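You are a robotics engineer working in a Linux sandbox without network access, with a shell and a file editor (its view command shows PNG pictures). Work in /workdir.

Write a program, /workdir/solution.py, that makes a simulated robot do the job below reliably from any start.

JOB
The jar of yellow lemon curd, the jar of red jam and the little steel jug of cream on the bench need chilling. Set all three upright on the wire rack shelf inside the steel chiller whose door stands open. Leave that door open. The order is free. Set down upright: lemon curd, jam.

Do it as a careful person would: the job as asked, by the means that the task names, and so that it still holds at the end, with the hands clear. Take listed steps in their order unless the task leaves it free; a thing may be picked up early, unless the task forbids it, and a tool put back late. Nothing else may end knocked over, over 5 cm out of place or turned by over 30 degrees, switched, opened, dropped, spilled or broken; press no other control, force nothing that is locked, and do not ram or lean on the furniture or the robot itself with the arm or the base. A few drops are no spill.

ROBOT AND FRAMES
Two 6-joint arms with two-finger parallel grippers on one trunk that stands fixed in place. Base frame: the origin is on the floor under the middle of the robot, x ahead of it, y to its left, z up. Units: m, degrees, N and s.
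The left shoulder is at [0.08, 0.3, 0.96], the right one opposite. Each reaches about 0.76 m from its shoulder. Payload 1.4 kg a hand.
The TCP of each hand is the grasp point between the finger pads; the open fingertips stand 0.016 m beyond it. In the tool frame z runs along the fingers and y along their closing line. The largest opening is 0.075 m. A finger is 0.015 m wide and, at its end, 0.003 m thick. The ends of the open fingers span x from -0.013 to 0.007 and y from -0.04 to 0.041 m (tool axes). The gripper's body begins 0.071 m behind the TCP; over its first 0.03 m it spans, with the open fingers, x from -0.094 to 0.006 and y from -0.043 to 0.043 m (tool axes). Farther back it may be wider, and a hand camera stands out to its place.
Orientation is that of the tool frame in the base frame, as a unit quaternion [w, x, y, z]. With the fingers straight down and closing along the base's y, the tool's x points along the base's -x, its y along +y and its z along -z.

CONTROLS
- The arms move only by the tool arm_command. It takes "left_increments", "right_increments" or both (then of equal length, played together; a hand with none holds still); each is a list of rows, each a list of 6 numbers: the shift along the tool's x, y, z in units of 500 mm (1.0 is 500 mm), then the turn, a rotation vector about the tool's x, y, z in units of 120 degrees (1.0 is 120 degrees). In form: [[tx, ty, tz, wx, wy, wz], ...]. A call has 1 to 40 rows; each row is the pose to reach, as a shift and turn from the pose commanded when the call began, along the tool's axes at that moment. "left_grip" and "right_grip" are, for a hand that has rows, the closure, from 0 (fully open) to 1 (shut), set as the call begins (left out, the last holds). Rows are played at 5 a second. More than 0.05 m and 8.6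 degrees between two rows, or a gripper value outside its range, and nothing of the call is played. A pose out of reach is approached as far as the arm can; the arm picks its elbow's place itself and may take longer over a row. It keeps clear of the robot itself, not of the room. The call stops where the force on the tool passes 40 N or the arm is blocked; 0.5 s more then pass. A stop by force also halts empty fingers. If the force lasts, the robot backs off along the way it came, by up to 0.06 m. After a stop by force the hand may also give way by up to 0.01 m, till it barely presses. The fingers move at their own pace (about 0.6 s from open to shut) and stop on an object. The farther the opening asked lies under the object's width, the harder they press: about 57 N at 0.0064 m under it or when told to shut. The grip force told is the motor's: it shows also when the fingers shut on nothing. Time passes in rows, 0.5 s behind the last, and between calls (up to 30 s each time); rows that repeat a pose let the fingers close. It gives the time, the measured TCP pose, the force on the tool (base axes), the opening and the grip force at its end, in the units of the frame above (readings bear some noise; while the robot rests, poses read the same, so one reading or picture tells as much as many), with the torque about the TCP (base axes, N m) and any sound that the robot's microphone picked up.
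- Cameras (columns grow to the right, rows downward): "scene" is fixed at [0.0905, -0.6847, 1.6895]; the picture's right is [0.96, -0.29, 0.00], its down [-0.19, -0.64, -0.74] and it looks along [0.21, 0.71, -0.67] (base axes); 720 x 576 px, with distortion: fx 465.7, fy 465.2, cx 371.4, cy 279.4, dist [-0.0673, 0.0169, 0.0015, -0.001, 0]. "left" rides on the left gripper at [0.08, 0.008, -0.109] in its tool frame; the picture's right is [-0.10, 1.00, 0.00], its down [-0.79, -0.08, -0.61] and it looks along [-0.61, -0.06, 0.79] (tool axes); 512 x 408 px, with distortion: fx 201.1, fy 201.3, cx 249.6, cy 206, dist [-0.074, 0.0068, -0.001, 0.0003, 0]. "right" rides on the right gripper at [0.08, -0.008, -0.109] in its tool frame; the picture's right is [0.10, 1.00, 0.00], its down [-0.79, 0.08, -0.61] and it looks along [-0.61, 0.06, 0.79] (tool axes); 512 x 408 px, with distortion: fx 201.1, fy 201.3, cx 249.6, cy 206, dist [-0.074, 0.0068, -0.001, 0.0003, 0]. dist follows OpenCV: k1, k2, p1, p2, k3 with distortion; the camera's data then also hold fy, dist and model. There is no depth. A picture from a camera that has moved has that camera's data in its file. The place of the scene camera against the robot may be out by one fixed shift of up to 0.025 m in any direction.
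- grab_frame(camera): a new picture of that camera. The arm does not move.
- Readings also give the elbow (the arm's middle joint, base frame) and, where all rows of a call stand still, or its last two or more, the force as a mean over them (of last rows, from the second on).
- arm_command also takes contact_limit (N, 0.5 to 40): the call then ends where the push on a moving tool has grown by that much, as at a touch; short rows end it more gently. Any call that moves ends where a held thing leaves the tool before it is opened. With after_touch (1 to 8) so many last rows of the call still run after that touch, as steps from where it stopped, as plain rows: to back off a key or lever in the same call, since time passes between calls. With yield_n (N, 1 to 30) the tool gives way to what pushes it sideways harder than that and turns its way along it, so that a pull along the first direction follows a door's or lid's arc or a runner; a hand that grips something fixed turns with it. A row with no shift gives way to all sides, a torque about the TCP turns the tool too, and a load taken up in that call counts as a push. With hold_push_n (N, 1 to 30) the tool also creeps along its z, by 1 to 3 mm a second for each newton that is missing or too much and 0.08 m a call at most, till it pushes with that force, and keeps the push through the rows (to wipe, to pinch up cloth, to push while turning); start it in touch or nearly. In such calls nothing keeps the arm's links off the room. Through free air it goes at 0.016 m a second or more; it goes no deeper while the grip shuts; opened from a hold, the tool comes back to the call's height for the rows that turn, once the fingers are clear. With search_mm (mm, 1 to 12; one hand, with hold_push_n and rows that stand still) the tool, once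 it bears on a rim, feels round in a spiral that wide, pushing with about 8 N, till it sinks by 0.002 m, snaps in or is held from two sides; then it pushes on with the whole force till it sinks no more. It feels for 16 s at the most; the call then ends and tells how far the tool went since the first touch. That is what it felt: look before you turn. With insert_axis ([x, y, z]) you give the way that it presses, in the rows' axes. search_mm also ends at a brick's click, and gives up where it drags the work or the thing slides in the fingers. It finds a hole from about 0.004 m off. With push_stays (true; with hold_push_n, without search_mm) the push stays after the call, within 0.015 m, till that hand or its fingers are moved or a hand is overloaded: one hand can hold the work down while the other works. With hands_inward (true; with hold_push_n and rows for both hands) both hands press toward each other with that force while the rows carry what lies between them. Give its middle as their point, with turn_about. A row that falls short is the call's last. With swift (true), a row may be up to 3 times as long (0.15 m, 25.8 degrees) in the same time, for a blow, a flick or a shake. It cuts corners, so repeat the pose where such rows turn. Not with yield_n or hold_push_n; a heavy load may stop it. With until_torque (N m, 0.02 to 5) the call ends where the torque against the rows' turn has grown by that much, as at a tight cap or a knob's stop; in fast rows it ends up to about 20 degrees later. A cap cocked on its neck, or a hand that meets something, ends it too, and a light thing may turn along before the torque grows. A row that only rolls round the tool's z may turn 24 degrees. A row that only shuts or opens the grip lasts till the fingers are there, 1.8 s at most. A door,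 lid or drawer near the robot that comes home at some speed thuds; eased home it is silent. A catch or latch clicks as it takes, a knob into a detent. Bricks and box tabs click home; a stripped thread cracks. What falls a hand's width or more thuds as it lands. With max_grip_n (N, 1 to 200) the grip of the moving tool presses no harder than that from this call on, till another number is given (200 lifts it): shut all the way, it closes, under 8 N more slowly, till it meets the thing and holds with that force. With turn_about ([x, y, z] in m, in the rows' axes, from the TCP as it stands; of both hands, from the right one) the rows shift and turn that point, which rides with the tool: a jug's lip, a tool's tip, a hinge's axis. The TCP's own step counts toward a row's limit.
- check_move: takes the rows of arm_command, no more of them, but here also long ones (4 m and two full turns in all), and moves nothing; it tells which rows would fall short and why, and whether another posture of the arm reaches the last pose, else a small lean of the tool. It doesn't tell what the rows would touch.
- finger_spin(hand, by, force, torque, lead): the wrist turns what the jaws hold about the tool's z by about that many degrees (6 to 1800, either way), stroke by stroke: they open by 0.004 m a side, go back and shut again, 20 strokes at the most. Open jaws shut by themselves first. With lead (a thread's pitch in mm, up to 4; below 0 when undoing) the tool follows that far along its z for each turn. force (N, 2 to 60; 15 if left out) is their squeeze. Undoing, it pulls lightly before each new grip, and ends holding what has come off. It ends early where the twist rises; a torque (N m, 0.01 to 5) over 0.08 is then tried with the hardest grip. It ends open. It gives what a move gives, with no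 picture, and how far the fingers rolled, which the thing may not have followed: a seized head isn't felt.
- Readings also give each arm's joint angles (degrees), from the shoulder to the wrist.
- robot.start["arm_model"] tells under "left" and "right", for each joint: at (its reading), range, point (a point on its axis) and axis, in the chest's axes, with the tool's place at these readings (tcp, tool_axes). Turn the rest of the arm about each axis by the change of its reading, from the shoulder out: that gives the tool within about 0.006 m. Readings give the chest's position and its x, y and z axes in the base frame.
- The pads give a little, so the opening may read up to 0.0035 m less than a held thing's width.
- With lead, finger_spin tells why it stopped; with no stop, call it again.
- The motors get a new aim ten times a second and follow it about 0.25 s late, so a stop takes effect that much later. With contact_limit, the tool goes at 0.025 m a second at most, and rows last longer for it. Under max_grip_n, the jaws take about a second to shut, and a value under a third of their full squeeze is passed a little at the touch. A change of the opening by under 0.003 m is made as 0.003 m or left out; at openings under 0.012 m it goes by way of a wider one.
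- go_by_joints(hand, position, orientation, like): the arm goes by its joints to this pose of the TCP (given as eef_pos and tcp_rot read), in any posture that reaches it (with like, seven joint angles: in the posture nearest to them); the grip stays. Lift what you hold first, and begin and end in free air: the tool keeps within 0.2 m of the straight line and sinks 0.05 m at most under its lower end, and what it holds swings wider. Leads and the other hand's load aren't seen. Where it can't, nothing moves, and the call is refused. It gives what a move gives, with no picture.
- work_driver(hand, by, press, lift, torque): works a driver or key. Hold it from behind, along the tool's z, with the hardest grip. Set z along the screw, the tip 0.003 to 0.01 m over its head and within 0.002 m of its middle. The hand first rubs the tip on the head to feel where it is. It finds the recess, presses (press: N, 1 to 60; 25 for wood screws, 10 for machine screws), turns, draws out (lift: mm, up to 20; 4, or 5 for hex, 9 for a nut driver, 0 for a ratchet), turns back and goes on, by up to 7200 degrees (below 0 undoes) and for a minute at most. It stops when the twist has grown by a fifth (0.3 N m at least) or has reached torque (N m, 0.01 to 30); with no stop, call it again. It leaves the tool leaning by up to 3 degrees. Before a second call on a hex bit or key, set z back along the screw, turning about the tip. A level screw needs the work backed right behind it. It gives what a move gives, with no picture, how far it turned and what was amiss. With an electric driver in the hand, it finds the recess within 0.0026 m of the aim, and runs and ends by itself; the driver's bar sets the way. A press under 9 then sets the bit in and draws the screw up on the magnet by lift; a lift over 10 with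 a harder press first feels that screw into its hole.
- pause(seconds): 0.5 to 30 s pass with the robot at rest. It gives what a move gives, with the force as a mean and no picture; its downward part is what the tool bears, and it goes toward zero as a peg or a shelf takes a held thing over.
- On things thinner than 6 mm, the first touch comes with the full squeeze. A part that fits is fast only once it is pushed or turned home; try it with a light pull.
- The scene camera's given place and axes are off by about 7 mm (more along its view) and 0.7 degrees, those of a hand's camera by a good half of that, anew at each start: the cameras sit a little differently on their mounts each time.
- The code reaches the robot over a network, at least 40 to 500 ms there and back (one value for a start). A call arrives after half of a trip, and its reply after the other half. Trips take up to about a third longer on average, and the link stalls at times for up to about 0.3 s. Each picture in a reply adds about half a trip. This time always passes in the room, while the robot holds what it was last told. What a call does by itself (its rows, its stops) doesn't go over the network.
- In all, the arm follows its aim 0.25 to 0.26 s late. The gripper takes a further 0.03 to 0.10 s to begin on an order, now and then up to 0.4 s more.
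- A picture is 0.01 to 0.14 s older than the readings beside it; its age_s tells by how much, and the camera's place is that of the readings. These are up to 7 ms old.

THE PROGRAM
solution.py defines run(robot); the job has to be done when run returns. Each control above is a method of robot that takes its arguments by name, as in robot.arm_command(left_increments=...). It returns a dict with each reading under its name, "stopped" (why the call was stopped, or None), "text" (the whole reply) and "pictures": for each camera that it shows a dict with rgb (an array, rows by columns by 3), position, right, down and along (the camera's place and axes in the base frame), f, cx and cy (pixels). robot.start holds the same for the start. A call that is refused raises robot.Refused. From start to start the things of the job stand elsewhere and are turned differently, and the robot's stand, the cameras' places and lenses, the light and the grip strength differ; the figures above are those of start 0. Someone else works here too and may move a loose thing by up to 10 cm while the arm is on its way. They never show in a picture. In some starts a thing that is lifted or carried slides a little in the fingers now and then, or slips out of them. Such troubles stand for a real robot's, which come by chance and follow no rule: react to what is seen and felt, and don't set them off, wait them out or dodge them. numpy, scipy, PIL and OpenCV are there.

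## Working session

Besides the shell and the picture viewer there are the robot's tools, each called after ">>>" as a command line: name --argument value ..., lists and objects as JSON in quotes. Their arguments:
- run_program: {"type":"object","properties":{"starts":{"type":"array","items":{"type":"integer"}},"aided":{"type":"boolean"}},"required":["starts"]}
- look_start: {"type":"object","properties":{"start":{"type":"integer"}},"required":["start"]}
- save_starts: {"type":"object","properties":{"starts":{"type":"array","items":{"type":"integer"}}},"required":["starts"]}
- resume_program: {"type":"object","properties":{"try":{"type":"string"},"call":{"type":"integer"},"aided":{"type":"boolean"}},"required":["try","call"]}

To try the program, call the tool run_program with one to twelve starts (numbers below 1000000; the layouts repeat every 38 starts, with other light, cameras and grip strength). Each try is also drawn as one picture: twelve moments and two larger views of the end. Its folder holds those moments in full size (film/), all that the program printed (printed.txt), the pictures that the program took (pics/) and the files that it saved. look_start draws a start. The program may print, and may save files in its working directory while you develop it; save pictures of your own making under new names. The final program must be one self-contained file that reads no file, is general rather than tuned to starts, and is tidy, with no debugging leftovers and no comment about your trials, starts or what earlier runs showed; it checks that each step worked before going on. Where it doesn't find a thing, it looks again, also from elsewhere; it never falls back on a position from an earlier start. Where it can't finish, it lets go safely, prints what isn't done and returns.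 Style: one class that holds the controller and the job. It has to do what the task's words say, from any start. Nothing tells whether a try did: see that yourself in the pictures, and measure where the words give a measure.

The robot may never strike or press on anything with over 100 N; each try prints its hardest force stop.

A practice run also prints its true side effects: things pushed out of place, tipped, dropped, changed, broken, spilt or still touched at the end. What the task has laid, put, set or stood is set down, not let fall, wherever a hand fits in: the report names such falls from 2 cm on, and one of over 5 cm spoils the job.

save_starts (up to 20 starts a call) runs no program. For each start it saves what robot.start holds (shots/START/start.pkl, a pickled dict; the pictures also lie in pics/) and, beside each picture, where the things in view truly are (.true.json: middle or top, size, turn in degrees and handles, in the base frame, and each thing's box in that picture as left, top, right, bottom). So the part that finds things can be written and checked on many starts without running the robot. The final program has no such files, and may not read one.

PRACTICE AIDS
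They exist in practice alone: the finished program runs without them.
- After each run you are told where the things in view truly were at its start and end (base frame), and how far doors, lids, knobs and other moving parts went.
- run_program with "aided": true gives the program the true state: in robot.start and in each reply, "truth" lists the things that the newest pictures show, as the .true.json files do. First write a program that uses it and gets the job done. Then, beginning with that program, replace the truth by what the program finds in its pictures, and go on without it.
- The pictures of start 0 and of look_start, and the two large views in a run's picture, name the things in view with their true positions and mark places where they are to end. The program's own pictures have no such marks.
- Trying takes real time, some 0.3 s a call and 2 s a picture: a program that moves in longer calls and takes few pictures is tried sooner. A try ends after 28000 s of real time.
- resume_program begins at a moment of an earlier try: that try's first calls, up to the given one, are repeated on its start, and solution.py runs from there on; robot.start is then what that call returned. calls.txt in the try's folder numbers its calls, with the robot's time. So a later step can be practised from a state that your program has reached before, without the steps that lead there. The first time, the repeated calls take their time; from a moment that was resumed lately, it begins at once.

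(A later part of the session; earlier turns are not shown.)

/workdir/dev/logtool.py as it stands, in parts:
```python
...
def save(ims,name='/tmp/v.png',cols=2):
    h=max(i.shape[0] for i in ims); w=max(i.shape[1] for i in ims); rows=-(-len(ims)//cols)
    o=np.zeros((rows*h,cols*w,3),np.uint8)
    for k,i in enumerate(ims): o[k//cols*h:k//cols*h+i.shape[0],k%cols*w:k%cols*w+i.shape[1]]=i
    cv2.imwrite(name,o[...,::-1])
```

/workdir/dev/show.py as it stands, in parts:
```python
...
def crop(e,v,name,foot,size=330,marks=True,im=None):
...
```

View /workdir/runs/056_start1009/film.png

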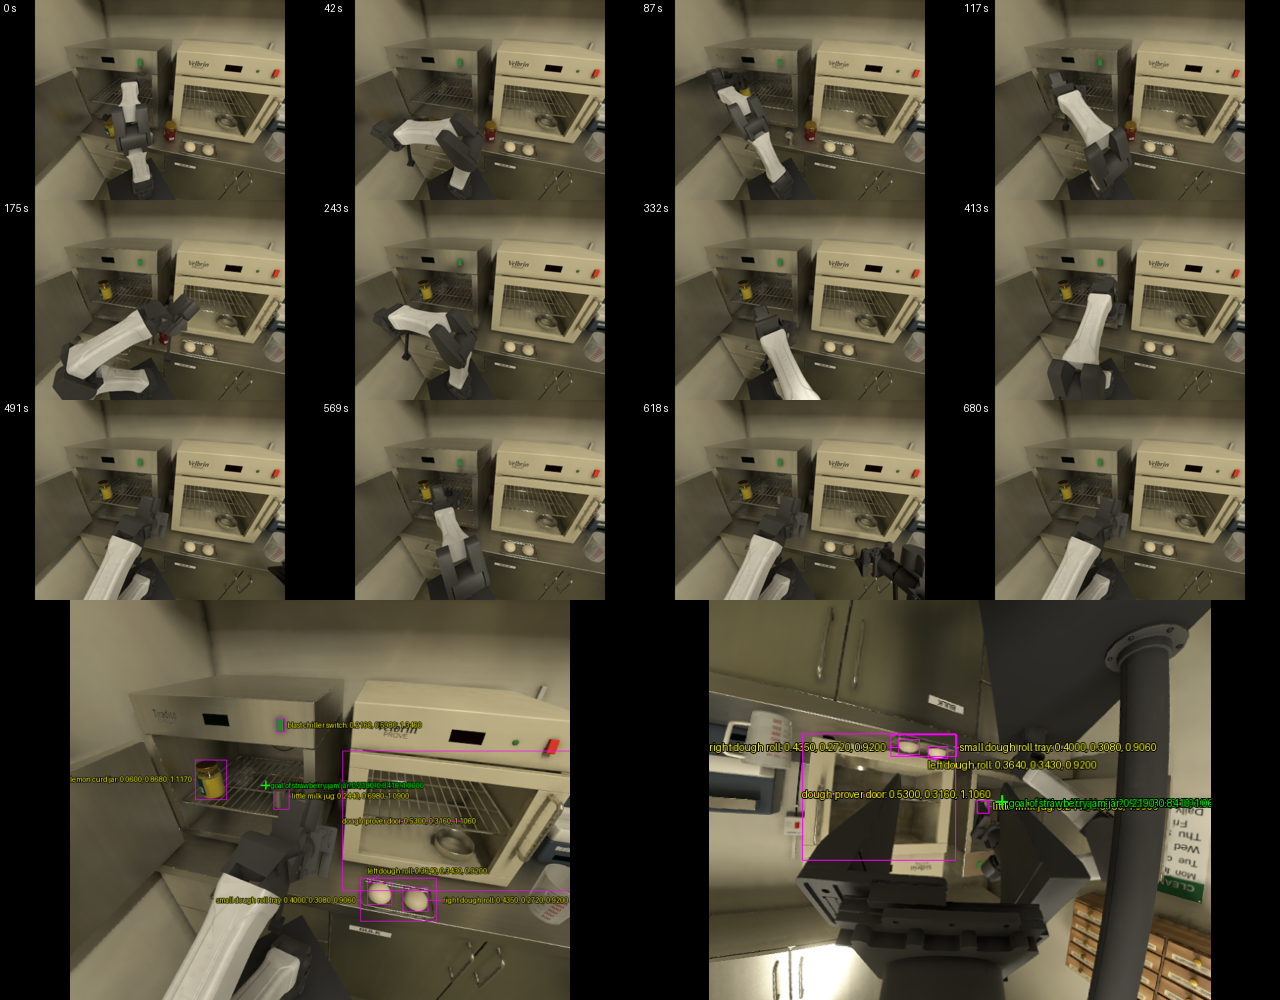

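View /workdir/runs/056_start1007/film.png

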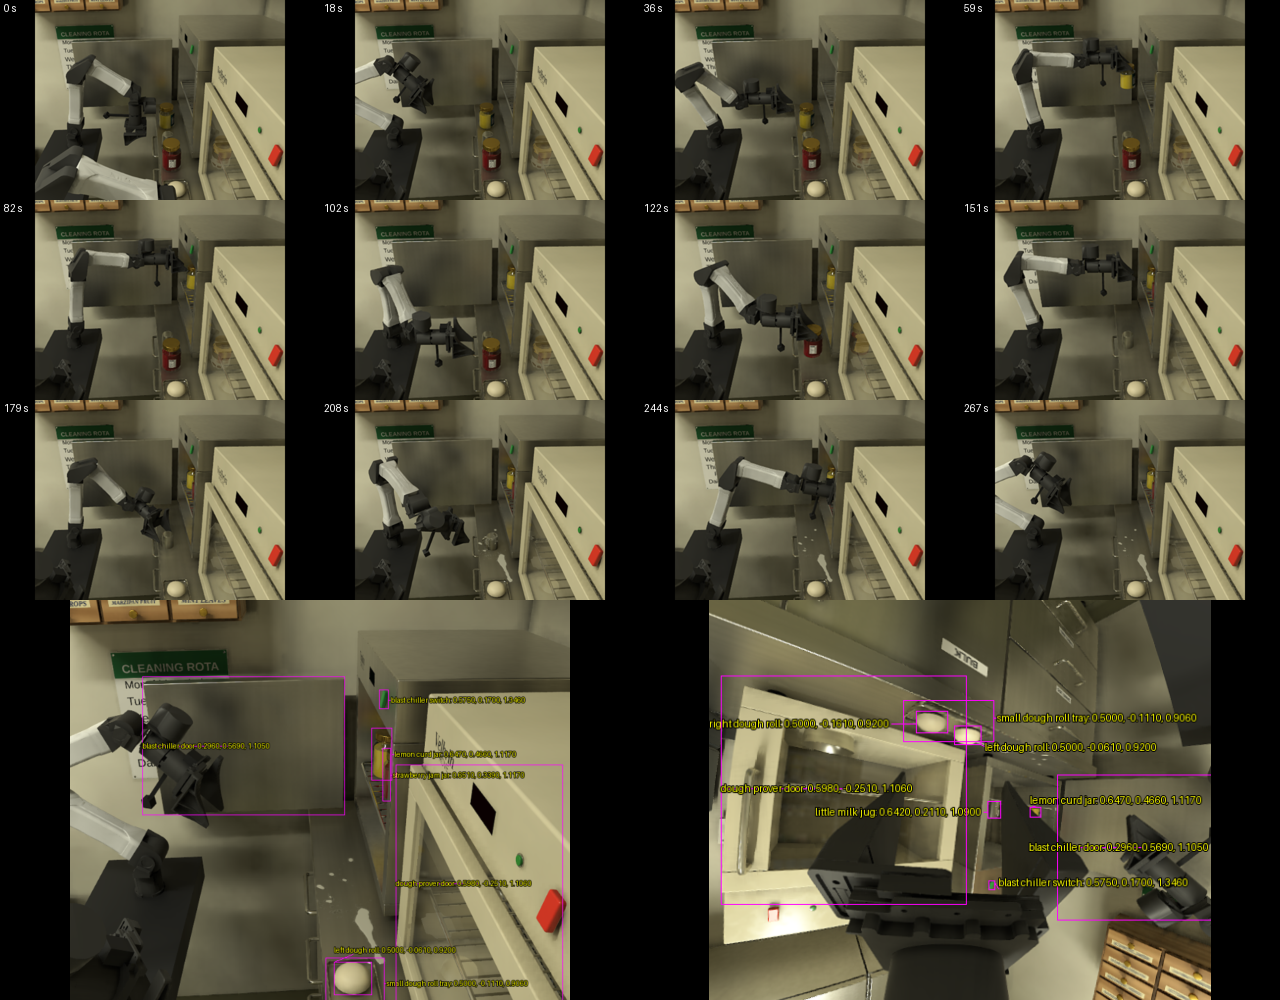

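```bash
cd /workdir && ls runs/056_start1009 && cat runs/056_start1009/printed.txt && cat src/d_job.py
```

```text
calls.txt
film
film.png
pics
printed.txt
solution.py
Trouble: the jam slipped out of the fingers.
Trouble: the jam slipped out of the fingers.
Not done: the jam has not been seen to stand on the rack.


class ChillerJob:
    """The controller of both arms, and the job. A step that has not worked raises a RuntimeError."""

    def __init__(self, robot):
        self.robot, self.state = robot, robot.start
        self.rng = np.random.default_rng(0)
        self.axes, self.origin = np.eye(3), np.zeros(3)
        self.aim = {hand: self.reading(hand) for hand in SIDE}
        self.bias = {hand: (np.zeros(3), np.eye(3)) for hand in SIDE}
        self.things = [SimpleNamespace(name=name, shape=shape, foot=None, handle=0.0, votes=0.0, on_rack=False,
                                       brought=False, seen=False, tries=0) for name, shape in SHAPES.items()]
        self.mount, self.rest = {hand: self.calibrate(hand) for hand in SIDE}, {}
        self.scene = self.clear_to = self.held = self.way_out = None
        self.busy, self.hold, self.finished = "left", BY_LID, False

    # Where the hands are.

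    def reading(self, hand):
        """The tool's place and axes in the base frame, as the motors tell them."""
        axes = Rotation.from_quat(np.roll(self.state[hand + "_tcp_rot"], -1)).as_matrix()
        return np.array(self.state[hand + "_eef_pos"]), axes

    def tool(self, hand):
        """The tool's place and axes in the room, put right by what its camera last saw."""
        (position, axes), (shift, twist) = self.reading(hand), self.bias[hand]
        return (position - self.origin) @ self.axes + shift, self.axes.T @ axes @ twist

    def pose(self, hand):
        position, axes = self.tool(hand)
        return np.r_[position, Rotation.from_matrix(axes @ LEVEL_TOOL.T).as_euler("ZXY", degrees=True)[[0, 2, 1]]]

    def as_read(self, hand, poses):
        """What the readings are when the tool truly has these poses."""
        shift, twist = self.bias[hand]
        return (poses[..., :3] - shift) @ self.axes.T + self.origin, self.axes @ tool_axes(poses) @ twist.T

    def opening(self, hand):
        return self.state[hand + "_gripper_width"]

    # Room to move.

    def body(self, hand, poses, load=None, opening=FULL_OPENING):
        """The arm's slack to its limits, and balls in the room that cover arm, hand and load."""
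        slack, centres, radii = arm_posture(hand, *self.as_read(hand, poses))
        balls = hand_balls(hand, self.hold.width if load else opening)
        parts = [(centres - self.origin) @ self.axes + self.bias[hand][0],
                 poses[:, None, :3] + balls[:, :3] @ tool_axes(poses).transpose(0, 2, 1)]
        radii = np.r_[radii, balls[:, 3]]
        if load:
            balls = load_balls(load.shape)
            parts.append(foot_under(self.hold, poses)[:, None] + balls[:, :3])
            radii = np.r_[radii, balls[:, 3]]
        return slack, np.concatenate(parts, 1), radii

    def obstacles(self, without=None, wary=False):
        """Boxes and posts to keep off. The bench counts as laden where it isn't known to be clear, or all over."""
        laden = [[[BENCH_EDGE, -2.0, BENCH], [0.0, 0.2, 1.02]]] if wary or self.clear_to is None else []
        if self.clear_to is not None:
            laden += [[[BENCH_EDGE, -2.0, BENCH], [0.0, self.clear_to, 0.937]],
                      [[BENCH_EDGE, -2.0, BENCH], [0.1, self.clear_to - 0.25, 1.04]]]
        posts = [(*thing.foot[:2], 0.042, thing.foot[2] + thing.shape.height)
                 for thing in self.things if thing.foot is not None and thing is not without]
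        return np.concatenate([FURNITURE, laden]), posts

    def gaps(self, hand, poses, obstacles, load=None, opening=FULL_OPENING):
        """For each pose, the room left to the joints, the arm, the camera, the gripper and the load."""
        slack, centres, radii = self.body(hand, poses.reshape(-1, 6), load, opening)
        in_base = centres @ self.axes.T + self.origin
        gap = np.minimum(box_distance(centres, obstacles[0]), post_distance(centres, obstacles[1]))
        gap = np.minimum(gap, post_distance(in_base, MAST))
        gap[:, 3:] = np.minimum(gap[:, 3:], box_distance(in_base[:, 3:], PLATE))
        gap[:, 8:] = np.minimum(gap[:, 8:], post_distance(in_base[:, 8:], SHOULDERS))
        other = OTHER[hand]  # if it is at work, it will be parked before this arm moves
        _, theirs, sizes = self.body(other, (self.rest[other] if other == self.busy else self.pose(other))[None])
        for centre, size in zip(theirs[0, ::3], sizes[::3]):
            gap[:, ::2] = np.minimum(gap[:, ::2], np.linalg.norm(centres[:, ::2] - centre, axis=-1) - size - 0.03)
        parts = np.minimum.reduceat(gap - radii, [0, 12, 16, 46] if load else [0, 12, 16], axis=1)
        return np.c_[slack, parts].reshape(*poses.shape[:-1], -1)

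    def lane_risk(self, hand, hold, poses, obstacles, lane):
        """A cost for each pose that grows steeply as its lane of (back, up) steps runs out of room."""
        steps = [backed_off(poses, back) + up * RISE for back, up in lane]
        gaps = np.min([self.gaps(hand, step, obstacles, opening=hold.opening) for step in steps], 0)
        return (np.maximum(1 - gaps / 0.035, 0) ** 4).sum(-1) + UNSAFE * (gaps.min(-1) < 0)

    def route(self, hand, goal, wary=False):
        """Poses that lead to the goal with room to spare. A load stays upright, low and over the bench."""
        ends, obstacles = np.array([self.pose(hand), goal]), self.obstacles(self.held, wary)
        margin, freedom, low, high = 0.045, np.array([1, 1, 1, 300, 300, 0]), -np.inf, np.inf
        if self.held:
            margin, freedom = 0.035, np.array([0.6, 1, 1, 300, 0, 0])
            low, high = ends.min(0) - [0.02, 0.05, 0, 0, 0, 0], ends.max(0) + [0.08, 0.05, 0, 0, 0, 0]
            low[3], high[3], high[2] = -80, 80, max(high[2], low[2] + 0.15)
        wanted = np.minimum(self.gaps(hand, ends, obstacles, self.held).min(0), 0.025)

        def judge(vias, count):
            """The cost of each route, and the room that it leaves at the least."""
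            nodes = np.insert(vias, [0, vias.shape[1]], ends, axis=1)
            share = np.linspace(0, 1, count)[:, None]
            poses = nodes[:, :-1, None] * (1 - share) + nodes[:, 1:, None] * share
            gaps = self.gaps(hand, poses, obstacles, self.held)
            toll = 1 + 30 * tightness(gaps, margin)
            if self.held:
                toll += 40 * (poses[..., 2] - low[2]) + 200 * (MID_BENCH - poses[..., 0]).clip(0)
            cost = (path_length(np.diff(nodes, axis=1)) * toll.mean(-1)).sum(1)
            return cost + 150 * (wanted - gaps).max((1, 2, 3)).clip(0), gaps.min((1, 2))

        found = straight = np.linspace(*ends, 5)[None, 1:-1]
        for reach in (0.1, 0.15, 0.2, 0.1, 0.15, 0.25):
            best = straight
            for spread in reach * np.repeat([1, 0.7, 0.5, 0.3, 0.2, 0.1], 3):
                noise = self.rng.normal(size=(40, 3, 6)) * self.rng.random((40, 3, 1)) ** 2
                noise += self.rng.normal(size=(40, 1, 6)) * self.rng.random((40, 3, 6)) ** 2
                vias = np.r_[best, np.clip(best + spread * freedom * noise, low, high)]
                best = vias[[np.argmin(judge(vias, 7)[0])]]
            found = np.r_[found, best]
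            cost, least = judge(found, 20)
            if all(least[np.argmin(cost)] > wanted - 0.004):
                break
        if all(least[np.argmin(cost)] > np.minimum(wanted - 0.004, 0.006)):
            return [*found[np.argmin(cost)], goal]
        if wary:
            return self.route(hand, goal)
        raise RuntimeError(f"there is no free way for the {hand} arm")

    # Moving.

    def lead(self, hand):
        """How far the command lies ahead of the reading, in the tool's axes: the soft joints sag and stick."""
        (position, axes), (aim, aim_axes) = self.reading(hand), self.aim[hand]
        return (aim - position) @ axes, axes.T @ aim_axes

    def play_rows(self, hand, positions, axes):
        aim, aim_axes = self.aim[hand]
        turns = Rotation.from_matrix(aim_axes.T @ axes).as_rotvec(degrees=True)
        nodes = np.r_[np.zeros((1, 6)), np.c_[(positions - aim) @ aim_axes, turns]]
        rows = subdivide(nodes, 0.035) / ([0.5] * 3 + [120] * 3)
        return self.robot.arm_command(**{hand + "_increments": rows.tolist()})

    def step_by_joints(self, hand, positions, axes):
        """A short step with a jar: its weight bends the wrist so far that rows would end as blocked."""
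        orientation = np.roll(Rotation.from_matrix(axes[-1]).as_quat(), 1)
        try:
            return self.robot.go_by_joints(hand=hand, position=positions[-1].tolist(), orientation=orientation.tolist(),
                                           like=list(self.state[hand + "_joint angles"]))
        except self.robot.Refused:
            return self.play_rows(hand, positions, axes)

    def send(self, hand, poses, lead):
        """Goes through these poses in one call, commanding each with the given lead."""
        positions, axes = ahead(self.as_read(hand, poses), lead)
        play = self.step_by_joints if self.held and self.hold is BY_LID else self.play_rows
        self.state = play(hand, positions, axes)
        self.aim[hand] = positions[-1], axes[-1]
        stopped, short = self.state["stopped"], "out of reach" in self.state["text"]
        if stopped or short:
            self.aim[hand] = ahead(self.reading(hand), lead)
        if self.held and abs(self.opening(hand) - self.hold.width) > 0.012:
            thing, self.held = self.held, None
            if stopped:
                self.aim[hand] = self.reading(hand)
            raise RuntimeError(f"the {thing.name} slipped out of the fingers")
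        if stopped:
            raise RuntimeError(f"the {hand} arm was {stopped}")
        if short and path_length(self.pose(hand) - poses[-1]) > 0.03:
            raise RuntimeError(f"the {hand} arm can't go any farther this way")

    def follow(self, hand, nodes, step=0.025, rows=5):
        """Goes through the nodes, and after every few rows takes out the error that the readings show."""
        last = self.pose(hand)
        path = subdivide([last, *nodes], step)
        for part in np.array_split(path, -(-len(path) // rows)):
            fading = np.linspace(1, 0, len(part) + 1)[1:, None]
            self.send(hand, part + (self.pose(hand) - last) * fading, self.lead(hand))
            last = part[-1]
            if np.linalg.norm(self.lead(hand)[0]) > (0.11 if self.held else 0.045):
                raise RuntimeError(f"something is in the way of the {hand} arm")

    def settle(self, hand, goal, tolerance=0.003, tries=6):
        """Corrects until the tool is at the goal; along the fingers' closing line it is twice as strict."""
        for _ in range(tries):
            error = self.pose(hand) - goal
            sideways = error[:3] @ tool_axes(goal)[:, 1]
            if max(np.abs(error[:3]).max(), 2 * abs(sideways), np.abs(error[3:]).max() / 400) < tolerance:
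                return
            self.follow(hand, [goal], 0.01, 3)

    def creep(self, hand, goal):
        self.follow(hand, [goal], self.hold.pace if self.held else 0.006, 3)
        self.settle(hand, goal)

    def travel(self, hand, goal, wary=False):
        self.follow(hand, self.route(hand, goal, wary), 2 * self.hold.pace if self.held else 0.025, 4)
        self.settle(hand, goal, 0.008)

    def step_clear(self, hand):
        """Makes the small move that gives the empty hand and its arm the most room."""
        steps = self.rng.uniform([-0.08, -0.04, -0.03, -15, -25, 0], [0.03, 0.04, 0.06, 15, 5, 0], (800, 6))
        poses = self.pose(hand) + np.linspace(0.15, 1, 5)[:, None, None] * steps
        cost = tightness(self.gaps(hand, poses, self.obstacles(wary=True)), 0.035) ** 2
        self.follow(hand, [poses[-1, np.argmin(cost.mean(0) + 0.1 * path_length(steps))]], 0.012, 3)

    def park(self, hand):
        self.travel(hand, self.rest[hand], wary=True)

    def set_fingers(self, hand, opening):
        order = {hand + "_increments": [[0.0] * 6] * 5, hand + "_grip": 1 - opening / FULL_OPENING}
        self.state = self.robot.arm_command(max_grip_n=self.hold.squeeze, **order)
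        if self.state["stopped"]:
            self.aim[hand] = self.reading(hand)

    # Looking.

    def calibrate(self, hand):
        """Where the camera truly sits on the hand, found from the open fingers in its first picture."""
        picture = self.state["pictures"][hand]
        (position, axes), (tcp, tool) = camera_pose(picture), self.reading(hand)
        view = make_view(picture, (position - tcp) @ tool, tool.T @ axes)
        change, match, _ = register(view, np.zeros(3), np.full(6, 0.003), self.rng, FINGER_EDGES)
        return view.position + change[:3] * (match > 0.2), view.axes

    def picture(self, camera):
        return self.robot.grab_frame(camera=camera)["pictures"][camera]

    def mask_arm(self, view, hand):
        _, centres, radii = self.body(hand, self.pose(hand)[None])
        mask_balls(view, centres[0], radii)

    def look(self, hand, spread=(0.005, 0.02)):
        """A view of the hand's camera, fitted to the furniture; the fit also corrects the hand's pose."""
        tool = tcp, axes = self.tool(hand)
        view = make_view(self.picture(hand), *ahead(tool, self.mount[hand]))
        mask_own_hand(view, tcp, axes, self.opening(hand))
        self.mask_arm(view, OTHER[hand])
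        bare = placed_at(view, view.position, view.axes)
        for thing in self.things:
            if thing.foot is not None:
                hide(bare, thing.shape, foot_under(self.hold, self.pose(hand)) if thing is self.held else thing.foot)
        change, match, count = register(bare, tcp, np.repeat(spread, 3), self.rng)
        if match < 0.5:  # the play in the wrist may have gone over to its other side
            wide = register(bare, tcp, np.repeat((0.01, 0.045), 3), self.rng)
            change, match, count = wide if wide[1] > match + 0.04 else (change, match, count)
        view.fitted = match > (0.3 if count > 60 else 0.45)
        if view.fitted:
            shift, twist = self.bias[hand]
            self.bias[hand] = shift + change[:3], twist @ Rotation.from_rotvec(change[3:] @ axes).as_matrix()
            view = moved(view, change, tcp)
        return add_features(view)

    def look_from_above(self):
        view = make_view(self.picture("scene"), self.scene.position, self.scene.axes)
        for hand in SIDE:
            self.mask_arm(view, hand)
        view.fitted = True
        return add_features(view)

    def find_room(self):
        """Finds the chiller. Should an arm hide it, both hands are drawn in a little and it is looked for again."""
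        found = find_chiller(self.robot.start["pictures"]["scene"], self.rng)
        for _ in range(3):
            if found is None:
                for hand in SIDE:
< truncated lines 275-371 >
...and][0])
            if outlooks[hand][0] < 0.8:
                self.employ(hand)
                self.travel(hand, outlooks[hand][1], wary=True)
                self.survey()

    # Planning.

    def bench_options(self, hand, thing, hold, feet, pitches):
        """Grips on the thing, were it at these feet, by foot, heading and pitch, and their risks."""
        poses = grip_poses(hold, feet[:, None, None], HEADINGS[:, None], np.array(pitches, float))
        lane = [(0.0, 0.0), (0.03, 0.0), (0.06, 0.0), (0.085, 0.01), (0.01, 0.03)]
        return poses, self.lane_risk(hand, hold, poses, self.obstacles(thing), lane) + (HEADINGS[:, None] / 400) ** 2

    def best_grip(self, hand, thing, hold, pitches):
        poses, risk = self.bench_options(hand, thing, hold, thing.foot[None], pitches)
        risk += handle_risk(hold, thing.handle - HEADINGS[:, None])
        best = np.unravel_index(np.argmin(risk), risk.shape)
        return risk[best] + 0.05 * (hand != self.busy), poses[best]

    def best_entry(self, hand, hold, slot, slots):
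        """The least risky pose for setting a thing in this slot, even with jars in all the others."""
        posts = [(*other[:2], 0.042, RACK + JAR.height) for other in slots if other is not slot]
        poses = grip_poses(hold, slot, np.arange(-48.0, 49.0, 3.0), hold.rack_pitch)
        lane = [(0.0, 0.0), (0.03, 0.01), (0.07, 0.014), (0.11, 0.014), (0.15, 0.014)]
        risk = self.lane_risk(hand, hold, poses, (FURNITURE, posts), lane) + (poses[:, 3] / 150) ** 2
        return risk.min(), poses[np.argmin(risk)]

    def relays(self, thing, entries):
        """Ways to set the thing elsewhere on the bench, from where a hand can take it to its slot."""
        feet = lattice([-0.08, -0.06], np.arange(0.08, self.clear_to + 0.05, -0.04), [BENCH]).reshape(-1, 3)
        feet = feet[post_distance(feet + 0.05 * UP, self.obstacles(thing)[1]) > 0.06]
        if len(feet) == 0:
            return
        hold = thing.shape.hold
        onward = np.min([self.bench_options(hand, thing, hold, feet, hold.pitches[:2])[1].min(-1) + entries[hand][0]
                         for hand in SIDE], 0)
        onward += 0.2 * np.abs(feet - thing.foot)[:, 1:2]
        for hand in SIDE:
            poses, risks = self.bench_options(hand, thing, hold, feet, hold.pitches)
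            for index, pitch in enumerate(hold.pitches):
                risk, grip = self.best_grip(hand, thing, hold, [pitch])
                spin = HEADINGS[:, None] - grip[3]
                total = risk + risks[:, :, index, None] + onward[:, None, :] + (spin / 500) ** 2
                total += handle_risk(hold, thing.handle + spin - HEADINGS)
                foot, heading, _ = np.unravel_index(np.argmin(total), total.shape)
                yield SimpleNamespace(thing=thing, risk=total.min() + 0.25, hand=hand, hold=hold, grip=grip,
                                      target=poses[foot, heading, index])

    def draws(self, thing, entries):
        """Ways to draw the thing a stroke toward the bench's edge, if it stands far back and nothing is in the way."""
        hold, end = thing.shape.draw, thing.foot + [-STROKE, 0, 0.03]
        if end[0] > MID_BENCH + 0.01 and post_distance(end, self.obstacles(thing)[1]) > thing.shape.radius:
            for hand in SIDE:
                poses, risks = self.bench_options(hand, thing, hold, thing.foot[None], hold.pitches)
                risks += 0.6 + min(entry[0] for entry in entries.values()) + UNSAFE * (np.abs(poses[..., 3]) > 20)
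                grip = poses.reshape(-1, 6)[np.argmin(risks)]
                yield SimpleNamespace(thing=thing, risk=risks.min(), hand=hand, hold=hold, grip=grip, target=None)

    def share_rack(self):
        """The places on the rack that are taken, and as many free ones as are still needed."""
        taken = [thing.foot for thing in self.things if thing.on_rack]
        free = []
        for y in sorted(np.arange(-0.15, 0.151, 0.005), key=lambda y: np.abs(y - SLOT_SIDES).min()):
            slot = np.array([SLOT_DEPTH, y, RACK])
            if len(taken + free) < len(self.things) and all(np.linalg.norm(slot - foot) > 0.1 for foot in taken + free):
                free.append(slot)
        return taken, free

    def plan(self, first=None):
        """Shares the free slots out among the waiting things, and gives the move for the first, or else the easiest."""
        things, (taken, slots) = self.waiting(), self.share_rack()
        if not slots:
            raise RuntimeError("there is no room left on the rack")
        moves = {}
        for thing in things:
            hold = thing.shape.hold
            grips = {hand: self.best_grip(hand, thing, hold, hold.pitches[:2]) for hand in SIDE}
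            for index, slot in enumerate(slots):
                entries = {hand: self.best_entry(hand, hold, slot, slots + taken) for hand in SIDE}
                hand = min(SIDE, key=lambda hand: grips[hand][0] + entries[hand][0])
                moves[thing.name, index] = SimpleNamespace(
                    thing=thing, risk=grips[hand][0] + entries[hand][0], hand=hand, hold=hold, grip=grips[hand][1],
                    target=entries[hand][1], entries=entries, least=min(entry[0] for entry in entries.values()))

        def effort(share):
            return sum(min(move.risk, move.least + 0.45) + 0.05 * abs(move.target[1] - move.grip[1]) for move in share)

        def turn_of(move):
            thing = move.thing
            return thing is not first, move.risk - move.least + 0.15 * (thing.shape is JUG) + 0.1 * thing.tries

        orders = permutations(range(len(slots)), min(len(slots), len(things)))
        shares = [[moves[thing.name, index] for thing, index in zip(things, order)] for order in orders]
        move = min(min(shares, key=effort), key=turn_of)
        if move.risk > move.least + 0.3:
            others = *self.relays(move.thing, move.entries), *self.draws(move.thing, move.entries)
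            move = min([move, *others], key=lambda move: move.risk)
        return move

    # The job.

    def employ(self, hand):
        """Gets the other arm out of the way."""
        if self.busy == OTHER[hand]:
            self.park(self.busy)
        self.busy = hand

    def approach(self, hand, thing, grip):
        """Slides the fingers round the thing, or over it, looking before each step, and gives the grip anew."""
        hold, start = self.hold, backed_off(grip, 0.085) + max(self.hold.hover, 0.01) * RISE
        self.travel(hand, start)
        self.set_fingers(hand, hold.opening)
        for distance in (0.058, 0.036, hold.short):
            if not self.look_closely(hand, thing):
                raise RuntimeError(f"the {thing.name} is no longer where it was")
            if handle_risk(hold, thing.handle - grip[3]) > 1.5:
                raise RuntimeError("the jug's handle is in the way")
            grip, self.way_out = grip_poses(hold, thing.foot, grip[3], grip[4]), start
            self.creep(hand, backed_off(grip, distance - hold.short) + hold.hover * RISE)
        return grip

    def draw_out(self, hand, thing, grip):
        """Presses the shut fingers on the thing's top and draws it straight back, by so little that it can't swerve."""
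        grip, hold = self.approach(hand, thing, grip), self.hold
        end, lead = grip - STROKE * np.r_[turn("z", grip[3])[:, 0], 0, 0, 0], self.lead(hand)
        above, pressed = hold.hover * RISE, hold.press * np.array([0, 0, -1, 0, 150, 0])  # the wrist gives way, too
        self.way_out = backed_off(end, 0.06) + above
        path, behind = subdivide([grip + above, grip + pressed, end + pressed, end + above], 0.005), np.zeros(6)
        for part in np.array_split(path, len(path) // 2):
            self.send(hand, part + behind, lead)
            behind[:2] = np.clip(behind + part[-1] - self.pose(hand), -0.03, 0.03)[:2]
        thing.foot, thing.seen, thing.votes = foot_under(hold, end), False, 0.0
        self.withdraw(hand)

    def pick(self, hand, thing, grip):
        """Takes the thing, lifts it just clear, and brings it away from the cabinets and the bench's edge."""
        grip, hold = self.approach(hand, thing, grip), self.hold
        thing.free_lead = self.lead(hand)
        self.set_fingers(hand, 0.0)
        if hold is BY_LID and self.opening(hand) > hold.width + 0.002:  # on the shoulder, under the lid
            grip = grip + (self.opening(hand) - hold.width + 0.004) * RISE
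            self.set_fingers(hand, hold.opening)
            self.creep(hand, grip)
            self.set_fingers(hand, 0.0)
        if abs(self.opening(hand) - hold.width) > hold.slack:
            raise RuntimeError(f"the fingers did not close properly on the {thing.name}")
        self.held, self.way_out, thing.grip = thing, None, grip
        self.settle(hand, grip + 0.015 * RISE, 0.005, 10)
        inward = np.clip(thing.foot[0], -0.1, -0.05) - thing.foot[0]
        self.follow(hand, [grip + [inward, 0, 0.025, 0, 0, 0]], 0.007, 3)

    def put(self, hand, target):
        """Carries the held thing to the target, sets it down there and draws the hand back."""
        thing, on_rack = self.held, target[2] > RACK
        front = backed_off(target, 0.135 / np.cos(np.radians(target[3]))) if on_rack else target + 0.02 * RISE
        self.travel(hand, front + 0.016 * RISE)
        sag = np.clip(self.measure_sag(hand), -0.004, 0.02)
        clear = min(sag + 0.014, 0.026) * RISE
        self.settle(hand, front + clear)
        self.way_out = front + clear if on_rack else backed_off(target, 0.085) + 0.01 * RISE
        thing.brought |= on_rack
        self.creep(hand, target + clear)
        thing.foot, thing.on_rack, thing.seen, thing.votes = foot_under(self.hold, target), on_rack, False, 0.0
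        thing.handle += target[3] - thing.grip[3]
        self.set_down(hand, target + sag * RISE)
        self.withdraw(hand)

    def set_down(self, hand, target):
        """Lowers the held thing, hands its weight over to what it stands on, and opens the fingers."""
        below = target - 0.004 * RISE
        self.follow(hand, [below], 0.004, 2)
        loaded, free = self.lead(hand), self.held.free_lead
        unbend = Rotation.from_matrix(loaded[1].T @ free[1]).as_rotvec()
        for share in (0.33, 0.67, 1.0):
            twist = loaded[1] @ Rotation.from_rotvec(share * unbend).as_matrix()
            self.send(hand, below[None], (loaded[0] + share * (free[0] - loaded[0]), twist))
        self.held = None
        self.send(hand, np.r_[below[:2], self.pose(hand)[2], below[3:]][None], free)
        self.set_fingers(hand, self.hold.opening)

    def withdraw(self, hand):
        """Draws the hand straight back, out of the chiller or off the thing that stands between its fingers."""
        if self.way_out is not None:
            pose = self.pose(hand) * [1, 1, 1, 1, 1, 0]
            distance = min(np.linalg.norm((pose - self.way_out)[:3]), 0.045)
            self.follow(hand, [backed_off(pose, distance) + 0.004 * RISE], 0.005, 2)
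            self.follow(hand, [self.way_out], 0.012, 2)
            self.way_out = None
        if not self.held and self.opening(hand) < FULL_OPENING - 0.003:
            self.set_fingers(hand, FULL_OPENING)

    def recover(self):
        """After a step that failed: puts back what is held, frees the hand, and looks at everything again."""
        hand = self.busy
        if not self.held:
            self.set_fingers(hand, self.hold.opening)
            self.send(hand, self.pose(hand)[None], (np.zeros(3), np.eye(3)))
        self.withdraw(hand)
        if self.held:
            self.put(hand, self.held.grip)
        self.step_clear(hand)
        self.survey()

    def shift(self):
        """Has a close look at the thing that is next and, if the plan still holds then, moves it."""
        move = self.plan()
        thing, hand, planned = move.thing, move.hand, move.thing.foot
        thing.tries += 1
        self.employ(hand)
        outlook = self.choose_outlook(hand, thing.foot + 0.6 * thing.shape.height * UP, move.grip[3])[1]
        self.travel(hand, outlook, wary=True)
        self.survey()
        if not self.waiting() or thing.foot is None or np.linalg.norm(thing.foot - planned) > 0.04:
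            return
        move = self.plan(thing)
        if move.risk > UNSAFE:
            move.thing.tries += 3
            raise RuntimeError(f"the fingers have no room to take the {move.thing.name}")
        if move.hand == hand and move.thing is thing:
            self.hold = move.hold
            if move.hold is thing.shape.draw:
                self.draw_out(hand, thing, move.grip)
            else:
                self.pick(hand, thing, move.grip)
                self.put(hand, move.target)
            self.survey()
            if not thing.seen:
                raise RuntimeError(f"the {thing.name} is not seen where it was set down")

    def waiting(self):
        on_bench = [thing for thing in self.things if thing.foot is not None and not thing.on_rack]
        return [thing for thing in on_bench if thing.tries < MOST_TRIES]

    def get_ready(self):
        self.find_room()
        for hand in SIDE:
            self.rest[hand] = self.choose_rest(hand)
            self.step_clear(hand)
            self.park(hand)
        self.survey((0.01, 0.045))

    def advance(self):
        """Moves one more thing or, if none is left on the bench, gets the hands clear and checks the whole."""
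        self.look_around()
        if self.waiting():
            self.shift()
        else:
            self.park(self.busy)
            self.survey()
            self.finished = not self.waiting()

    def let_go(self):
        """Sets a thing that is still held down where it is, and gets the hand clear."""
        hand, pose = self.busy, self.pose(self.busy)
        if self.held:
            pose[2] = (RACK if pose[2] > RACK and pose[0] > 0.03 else BENCH) + self.hold.height
            self.way_out, self.held.seen = backed_off(pose, 0.085) + 0.01 * RISE, False
            self.set_down(hand, pose)
        self.set_fingers(hand, self.hold.opening)
        self.withdraw(hand)
        self.park(hand)

    def attempt(self, step, times=1):
        """Whether the step has worked within so many tries."""
        for _ in range(times):
            try:
                step()
                return True
            except (RuntimeError, self.robot.Refused) as trouble:
                print(f"Trouble: {trouble}.")
        return False

    def work(self):
        if self.attempt(self.get_ready, 3):
            for _ in range(MOST_ROUNDS):
                if self.finished or not (self.attempt(self.advance) or self.attempt(self.recover, 3)):
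                    break
            if not self.finished:
                self.attempt(self.let_go, 3)
        for thing in self.things:
            if not (thing.on_rack and thing.seen):
                print(f"Not done: the {thing.name} has not been seen to stand on the rack.")
```

```bash
cd /workdir && sed -n 275,372p src/d_job.py; ls runs/056_start1009/pics | wc -l; head -c 1500 runs/056_start1009/calls.txt; cat dev/calls.py
```

```text
            feet, scores = search(views, thing.name, level, thing.foot[1] - 0.13, thing.foot[1] + 0.13)
            near = np.linalg.norm((feet - thing.foot)[:, :2], axis=1) < 0.015
            here = scores[near].max(initial=-1)
            if here > max(scores.max() - 0.08, 0.06):
                thing.foot, thing.seen = feet[near][np.argmax(scores[near])], True
                return
            if here > -0.05 and scores.max() < SURE:
                return
        found = [search(views, thing.name, BENCH, -0.8, 0.2)]
        if thing.brought:
            found.append(search(views, thing.name, RACK, -0.2, 0.2))
        feet, scores = map(np.concatenate, zip(*found))
        thing.seen, thing.votes = scores.max() > SURE, 0.0
        if thing.seen:
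            thing.foot = feet[np.argmax(scores)]
            thing.on_rack = thing.foot[2] == RACK
        elif not thing.on_rack:  # a place on the rack stays taken
            thing.foot = None

    def survey(self, spread=(0.005, 0.02)):
        """Finds all things anew with all three cameras."""
        views = [view for view in [self.look(hand, spread) for hand in SIDE] if view.fitted] + [self.look_from_above()]
        for thing in self.things:
            self.locate(views, thing)
            if thing.foot is None:
                continue
            if not thing.on_rack:
                self.clear_to = min(thing.foot[1] - 0.05, self.clear_to or 0.0)
            for view in views:
                if thing.shape is JAR:
                    hide(view, JAR, thing.foot)
                else:
                    self.find_handle(view, thing, sharpen(view, JUG, thing.foot, JUG.doubt))

    def find_handle(self, view, thing, foot):
        thing.votes = thing.votes + handle_votes(view, foot)
        thing.handle = HANDLE_TURNS[np.argmax(thing.votes)]

    def look_closely(self, hand, thing):
        """Measures the place of the thing in front of the hand. Gives False if it doesn't stand there any more."""
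        view = self.look(hand, (0.002, 0.008))
        feet, scores = search([view], thing.name, BENCH, thing.foot[1] - 0.11, thing.foot[1] + 0.11)
        here = scores[np.linalg.norm((feet - thing.foot)[:, :2], axis=1) < 0.013].max(initial=-1)
        if here < max(scores.max() - 0.08, -0.05):
            return False
        thing.foot = sharpen(view, thing.shape, thing.foot, thing.shape.doubt)
        if thing.shape is JUG:
            self.find_handle(view, thing, thing.foot)
        return True

    def measure_sag(self, hand):
        """How much lower the held thing hangs than it would if it had been taken perfectly and hadn't slid."""
        view, shape, grip = self.look(hand), self.held.shape, self.held.grip
        view = placed_at(view, *ahead((grip[:3] + UP, tool_axes(grip)), self.mount[hand]))
        foot = foot_under(self.hold, grip) + UP
        return foot[2] - sharpen(view, shape, foot - 0.004 * UP, (0.006, 0.002, 0.012), shape.steady_from)[2]

    def choose_rest(self, hand):
        """A pose near the shoulder, with room all round, from which the camera overlooks the bench."""
        shoulder = (np.array([0.06, 0.3 * SIDE[hand], 0.0]) - self.origin) @ self.axes
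        facing = np.degrees(np.arctan2(-0.25 - shoulder[1], -0.05 - shoulder[0]))
        spans = np.arange(-60, 61, 6.0), np.arange(0.18, 0.37, 0.03), [1.08, 1.11, 1.14, 1.17]
        swing, reach, height = lattice(*spans).reshape(-1, 3).T
        way = np.radians(swing)
        places = np.stack([shoulder[0] + reach * np.cos(way), shoulder[1] + reach * np.sin(way), height], -1)
        poses = make_poses(places, np.degrees(np.arctan2(-0.25 - places[:, 1], 0.25 - places[:, 0])), 38.0)
        room = np.minimum(self.gaps(hand, poses, self.obstacles()).min(-1), 0.05)
        return poses[np.argmax(room - 0.05 * reach - 0.05 * height - 2e-4 * np.abs(swing - 0.3 * facing))]

    def choose_outlook(self, hand, point, heading):
        """The least risky pose, clear of all that may stand on the bench, in which the fingers point at this spot."""
        spans = [0.1, 0.13, 0.16, 0.2], [-30, -15, 0, 15, 30], [5, 15, 25, 35, 45, 60]
        distance, swing, pitch = lattice(*spans).reshape(-1, 3).T
        poses = make_poses(point, heading + swing, pitch)
        poses[:, :3] -= distance[:, None] * tool_axes(poses)[:, :, 2]
        risk = tightness(self.gaps(hand, poses, self.obstacles(wary=True)), 0.035)
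        risk += distance + np.abs(swing) / 300 + np.abs(pitch - 28) / 300
        return risk.min(), poses[np.argmin(risk)]

    def look_around(self):
        """Looks from close by at the rack and along the bench, a stretch at a time, until no thing is missing."""
        spots = [(0.0, thing.foot[1] / 2, RACK + 0.1) for thing in self.things if thing.on_rack and not thing.seen]
        for spot in np.array(spots + [(-0.05, y, BENCH + 0.06) for y in (-0.25, 0.0, -0.5, 0.12, -0.7)]):
            if all(thing.seen for thing in self.things):
                break
            outlooks = {hand: self.choose_outlook(hand, spot, self.rest[hand][3]) for hand in SIDE}
            hand = min(SIDE, key=lambda hand: outlooks[hand][0])
            if outlooks[hand][0] < 0.8:
                self.employ(hand)
                self.travel(hand, outlooks[hand][1], wary=True)
                self.survey()

    # Planning.

    def bench_options(self, hand, thing, hold, feet, pitches):
        """Grips on the thing, were it at these feet, by foot, heading and pitch, and their risks."""
        poses = grip_poses(hold, feet[:, None, None], HEADINGS[:, None], np.array(pitches, float))
        lane = [(0.0, 0.0), (0.03, 0.0), (0.06, 0.0), (0.085, 0.01), (0.01, 0.03)]
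204
1 3.4 s arm_command
2 4.6 s arm_command
3 5.8 s arm_command
4 8.0 s arm_command
5 9.6 s arm_command
6 11.2 s arm_command
7 12.8 s arm_command
8 14.2 s arm_command
9 15.5 s arm_command
10 17.6 s arm_command
11 19.2 s arm_command
12 20.8 s arm_command
13 22.4 s arm_command
14 24.0 s arm_command
15 24.3 s grab_frame
16 25.0 s grab_frame
17 25.7 s grab_frame
18 35.1 s arm_command
19 36.8 s arm_command
20 38.4 s arm_command
21 39.8 s arm_command
22 40.1 s grab_frame
23 40.9 s grab_frame
24 41.6 s grab_frame
25 46.9 s arm_command
26 48.5 s arm_command
27 50.3 s arm_command
28 50.5 s grab_frame
29 52.4 s arm_command
30 53.5 s arm_command
31 53.8 s grab_frame
32 55.8 s arm_command
33 56.9 s arm_command
34 57.2 s grab_frame
35 59.2 s arm_command
36 60.5 s arm_command
37 62.5 s arm_command
38 63.6 s go_by_joints
39 64.6 s go_by_joints
40 65.6 s go_by_joints
41 66.6 s go_by_joints
42 67.6 s go_by_joints
43 68.6 s go_by_joints
44 70.5 s go_by_joints
45 71.6 s go_by_joints
46 72.7 s go_by_joints
47 73.8 s go_by_joints
48 75.0 s go_by_joints
49 75.2 s grab_frame
50 76.6 s go_by_joints
51 77.6 s go_by_joints
52 78.7 s go_by_joints
53 79.7 s go_by_joints
54 80.7 s go_by_joints
55 81.7 s go_by_joints
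56 82.7 s go_by_joints
57 83.8 s go_by_joints
58 84.8 s go_by_joints
59 85.8 s go_by_joints
60 86.8 s go_by_joints
61 87.8 s go_by_joints
62 88.8 s go_by_joints
63 89.9 s go_by_joints
64 90.9 s go_by_joints
65 91.9 s go_by_joints
66 92.9 s go_by_joints
67 93.9 s go_by_joints
68 94.9 s go_by_jointimport sys,pickle,numpy as np
np.set_printoptions(suppress=True,linewidth=200)
log,calls=pickle.load(open(f'/workdir/runs/{sys.argv[1]}/log.pkl','rb'))
a,b=float(sys.argv[2]),float(sys.argv[3])
for t,h,st,goal,pose,lead,w,F,held in calls:
    if a<=t<=b: e=pose-goal; print(f"{t:.1f} {h[0]} {st} goal {goal[:3].round(3)} {goal[3:5].round()} err {(e[:3]*1e3).round()} {e[3:].round(1)} lead {(lead*1e3).round()} w {w} F {np.round(F)}")
```

```bash
cd /workdir && awk '{print substr($0,1,170)}' runs/056_start1009/calls.txt | sed -n 110,260p
```

```text
110 152.9 s go_by_joints
111 153.9 s go_by_joints
112 155.0 s go_by_joints
113 156.0 s go_by_joints
114 158.4 s go_by_joints
115 160.8 s arm_command
116 161.8 s arm_command
117 163.0 s arm_command
118 163.3 s grab_frame
119 164.0 s grab_frame
120 164.8 s grab_frame
121 173.1 s arm_command
122 174.7 s arm_command
123 176.3 s arm_command
124 176.5 s grab_frame
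125 177.2 s grab_frame
126 177.9 s grab_frame
127 184.4 s arm_command
128 186.2 s arm_command
129 186.5 s grab_frame
130 188.6 s arm_command
131 189.8 s arm_command
132 191.0 s arm_command
133 191.2 s grab_frame
134 193.2 s arm_command
135 194.4 s arm_command
136 194.7 s grab_frame
137 196.8 s arm_command
138 198.2 s arm_command
139 200.2 s arm_command
140 201.2 s go_by_joints
141 202.2 s go_by_joints
142 203.2 s go_by_joints
143 204.2 s go_by_joints
144 205.2 s go_by_joints
145 207.2 s go_by_joints
146 208.3 s go_by_joints
147 209.5 s go_by_joints
148 210.6 s go_by_joints
149 212.2 s go_by_joints
150 214.4 s arm_command
151 215.4 s arm_command
152 216.8 s arm_command
153 217.0 s grab_frame
154 217.7 s grab_frame
155 218.4 s grab_frame
156 226.1 s arm_command
157 227.5 s arm_command
158 227.8 s grab_frame
159 228.4 s grab_frame
160 229.1 s grab_frame
161 236.5 s arm_command
162 238.1 s arm_command
163 239.5 s arm_command
164 240.9 s arm_command
165 241.2 s grab_frame
166 242.0 s grab_frame
167 242.8 s grab_frame
168 249.8 s arm_command
169 251.4 s arm_command
170 252.8 s arm_command
171 254.3 s arm_command
172 256.6 s arm_command
173 258.2 s arm_command
174 259.8 s arm_command
175 261.4 s arm_command
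176 261.7 s grab_frame
177 262.5 s grab_frame
178 263.2 s grab_frame
179 270.3 s arm_command
180 271.9 s arm_command
181 273.5 s arm_command
182 275.1 s arm_command
183 277.4 s arm_command
184 279.0 s arm_command
185 280.6 s arm_command
186 282.0 s arm_command
187 283.4 s arm_command
188 283.7 s grab_frame
189 284.4 s grab_frame
190 285.2 s grab_frame
191 292.3 s arm_command
192 293.9 s arm_command
193 295.5 s arm_command
194 297.1 s arm_command
195 298.7 s arm_command
196 301.3 s arm_command
197 302.9 s arm_command
198 304.5 s arm_command
199 306.2 s arm_command
200 306.5 s grab_frame
201 307.4 s grab_frame
202 308.1 s grab_frame
203 318.7 s arm_command
204 320.3 s arm_command
205 321.9 s arm_command
206 323.5 s arm_command
207 325.9 s arm_command
208 327.3 s arm_command
209 328.7 s arm_command
210 330.1 s arm_command
211 330.4 s grab_frame
212 331.0 s grab_frame
213 331.8 s grab_frame
214 340.5 s arm_command
215 342.1 s arm_command
216 343.7 s arm_command
217 345.3 s arm_command
218 346.9 s arm_command
219 348.2 s arm_command
220 350.0 s arm_command
221 350.3 s grab_frame
222 352.6 s arm_command
223 353.9 s arm_command
224 354.2 s grab_frame
225 356.0 s arm_command
226 357.2 s arm_command
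227 357.4 s grab_frame
228 359.6 s arm_command
229 361.0 s arm_command
230 364.6 s arm_command
231 365.8 s arm_command
232 366.8 s arm_command
233 367.9 s arm_command
234 370.6 s arm_command
235 372.2 s arm_command
236 372.5 s grab_frame
237 374.1 s arm_command
238 375.3 s arm_command
239 376.3 s arm_command
240 377.5 s arm_command
241 378.8 s arm_command
242 380.0 s arm_command
243 381.2 s arm_command
244 382.2 s arm_command
245 383.2 s arm_command
246 384.2 s arm_command
247 385.2 s arm_command
248 387.2 s arm_command
249 388.4 s arm_command
250 389.6 s arm_command
251 390.8 s arm_command
252 392.0 s arm_command
253 393.2 s arm_command
254 394.4 s arm_command
255 395.5 s arm_command
256 395.8 s grab_frame
257 396.6 s grab_frame
258 397.3 s grab_frame
259 404.9 s arm_command
260 406.5 s arm_command
```

```bash
cd /workdir && ls runs/056_start1009/pics | grep png | tr '\n' ' '; ls runs/056_start1009/film; sed -n 68,112p runs/056_start1009/calls.txt | tr '\n' ';'
```

```text
000_left.png 000_right.png 000_scene.png 019_left.png 020_right.png 021_scene.png 027_left.png 028_right.png 030_scene.png 035_left.png 039_left.png 042_left.png 060_left.png 097_left.png 098_right.png 100_scene.png 108_left.png 110_right.png 111_scene.png 117_left.png 122_left.png 125_left.png 142_left.png 143_right.png 144_scene.png 149_left.png 150_right.png 151_scene.png 154_left.png 159_left.png 162_left.png 181_left.png 182_right.png 183_scene.png 186_left.png 187_right.png 188_scene.png 193_left.png 195_right.png 196_scene.png 206_left.png 207_right.png 208_scene.png 219_left.png 220_right.png 221_scene.png 232_left.png 233_right.png 234_scene.png 244_left.png 245_right.png 246_scene.png 255_left.png 258_left.png 261_left.png 271_left.png 292_left.png 293_right.png 294_scene.png 300_left.png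 301_right.png 302_scene.png 307_left.png 308_right.png 309_scene.png 318_left.png 319_right.png 320_scene.png 330_left.png 331_right.png 332_scene.png 342_left.png 343_right.png 344_scene.png 353_left.png 354_right.png 355_scene.png 359_left.png 362_left.png 365_left.png 375_left.png 400_left.png 401_right.png 402_scene.png 406_left.png 407_right.png 408_scene.png 412_left.png 413_right.png 414_scene.png 423_left.png 424_right.png 425_scene.png 435_left.png 436_right.png 437_scene.png 448_left.png 449_right.png 450_scene.png 455_left.png 456_right.png 457_scene.png 00_0s.png
01_42s.png
02_87s.png
03_117s.png
04_175s.png
05_243s.png
06_332s.png
07_413s.png
08_491s.png
09_569s.png
10_618s.png
11_680s.png
68 94.9 s go_by_joints;69 95.9 s arm_command;70 97.7 s arm_command;71 98.9 s arm_command;72 100.1 s arm_command;73 101.3 s arm_command;74 102.5 s arm_command;75 103.7 s arm_command;76 104.8 s arm_command;77 106.0 s arm_command;78 107.2 s arm_command;79 108.5 s arm_command;80 108.8 s grab_frame;81 109.4 s grab_frame;82 110.1 s grab_frame;83 115.1 s arm_command;84 116.7 s arm_command;85 118.3 s arm_command;86 120.0 s arm_command;87 121.3 s arm_command;88 122.7 s arm_command;89 123.0 s grab_frame;90 123.8 s grab_frame;91 124.5 s grab_frame;92 129.6 s arm_command;93 131.2 s arm_command;94 132.6 s arm_command;95 134.4 s arm_command;96 134.7 s grab_frame;97 136.8 s arm_command;98 138.0 s arm_command;99 139.0 s arm_command;100 139.3 s grab_frame;101 141.2 s arm_command;102 142.4 s arm_command;103 142.7 s grab_frame;104 145.0 s arm_command;105 146.2 s arm_command;106 147.4 s arm_command;107 149.4 s arm_command;108 150.9 s go_by_joints;109 151.9 s go_by_joints;110 152.9 s go_by_joints;111 153.9 s go_by_joints;112 155.0 s go_by_joints;
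```

```bash
cd /workdir && python - <<'E'
from PIL import Image, ImageDraw
p='runs/056_start1009/pics/'
names=['111_scene','125_left','142_left','144_scene','151_scene','154_left','162_left','181_left','183_scene']
W,H=512,408
im=Image.new('RGB',(3*W,3*H))
for i,n in enumerate(names):
    a=Image.open(p+n+'.png').convert('RGB')
    if 'scene' in n: a=a.crop((150,200,560,520))
    a=a.resize((W,H)); ImageDraw.Draw(a).text((5,5),n,fill=(255,255,0))
    im.paste(a,((i%3)*W,(i//3)*H))
im.save('/tmp/m1.png')
E
```

```text
(no output)
```

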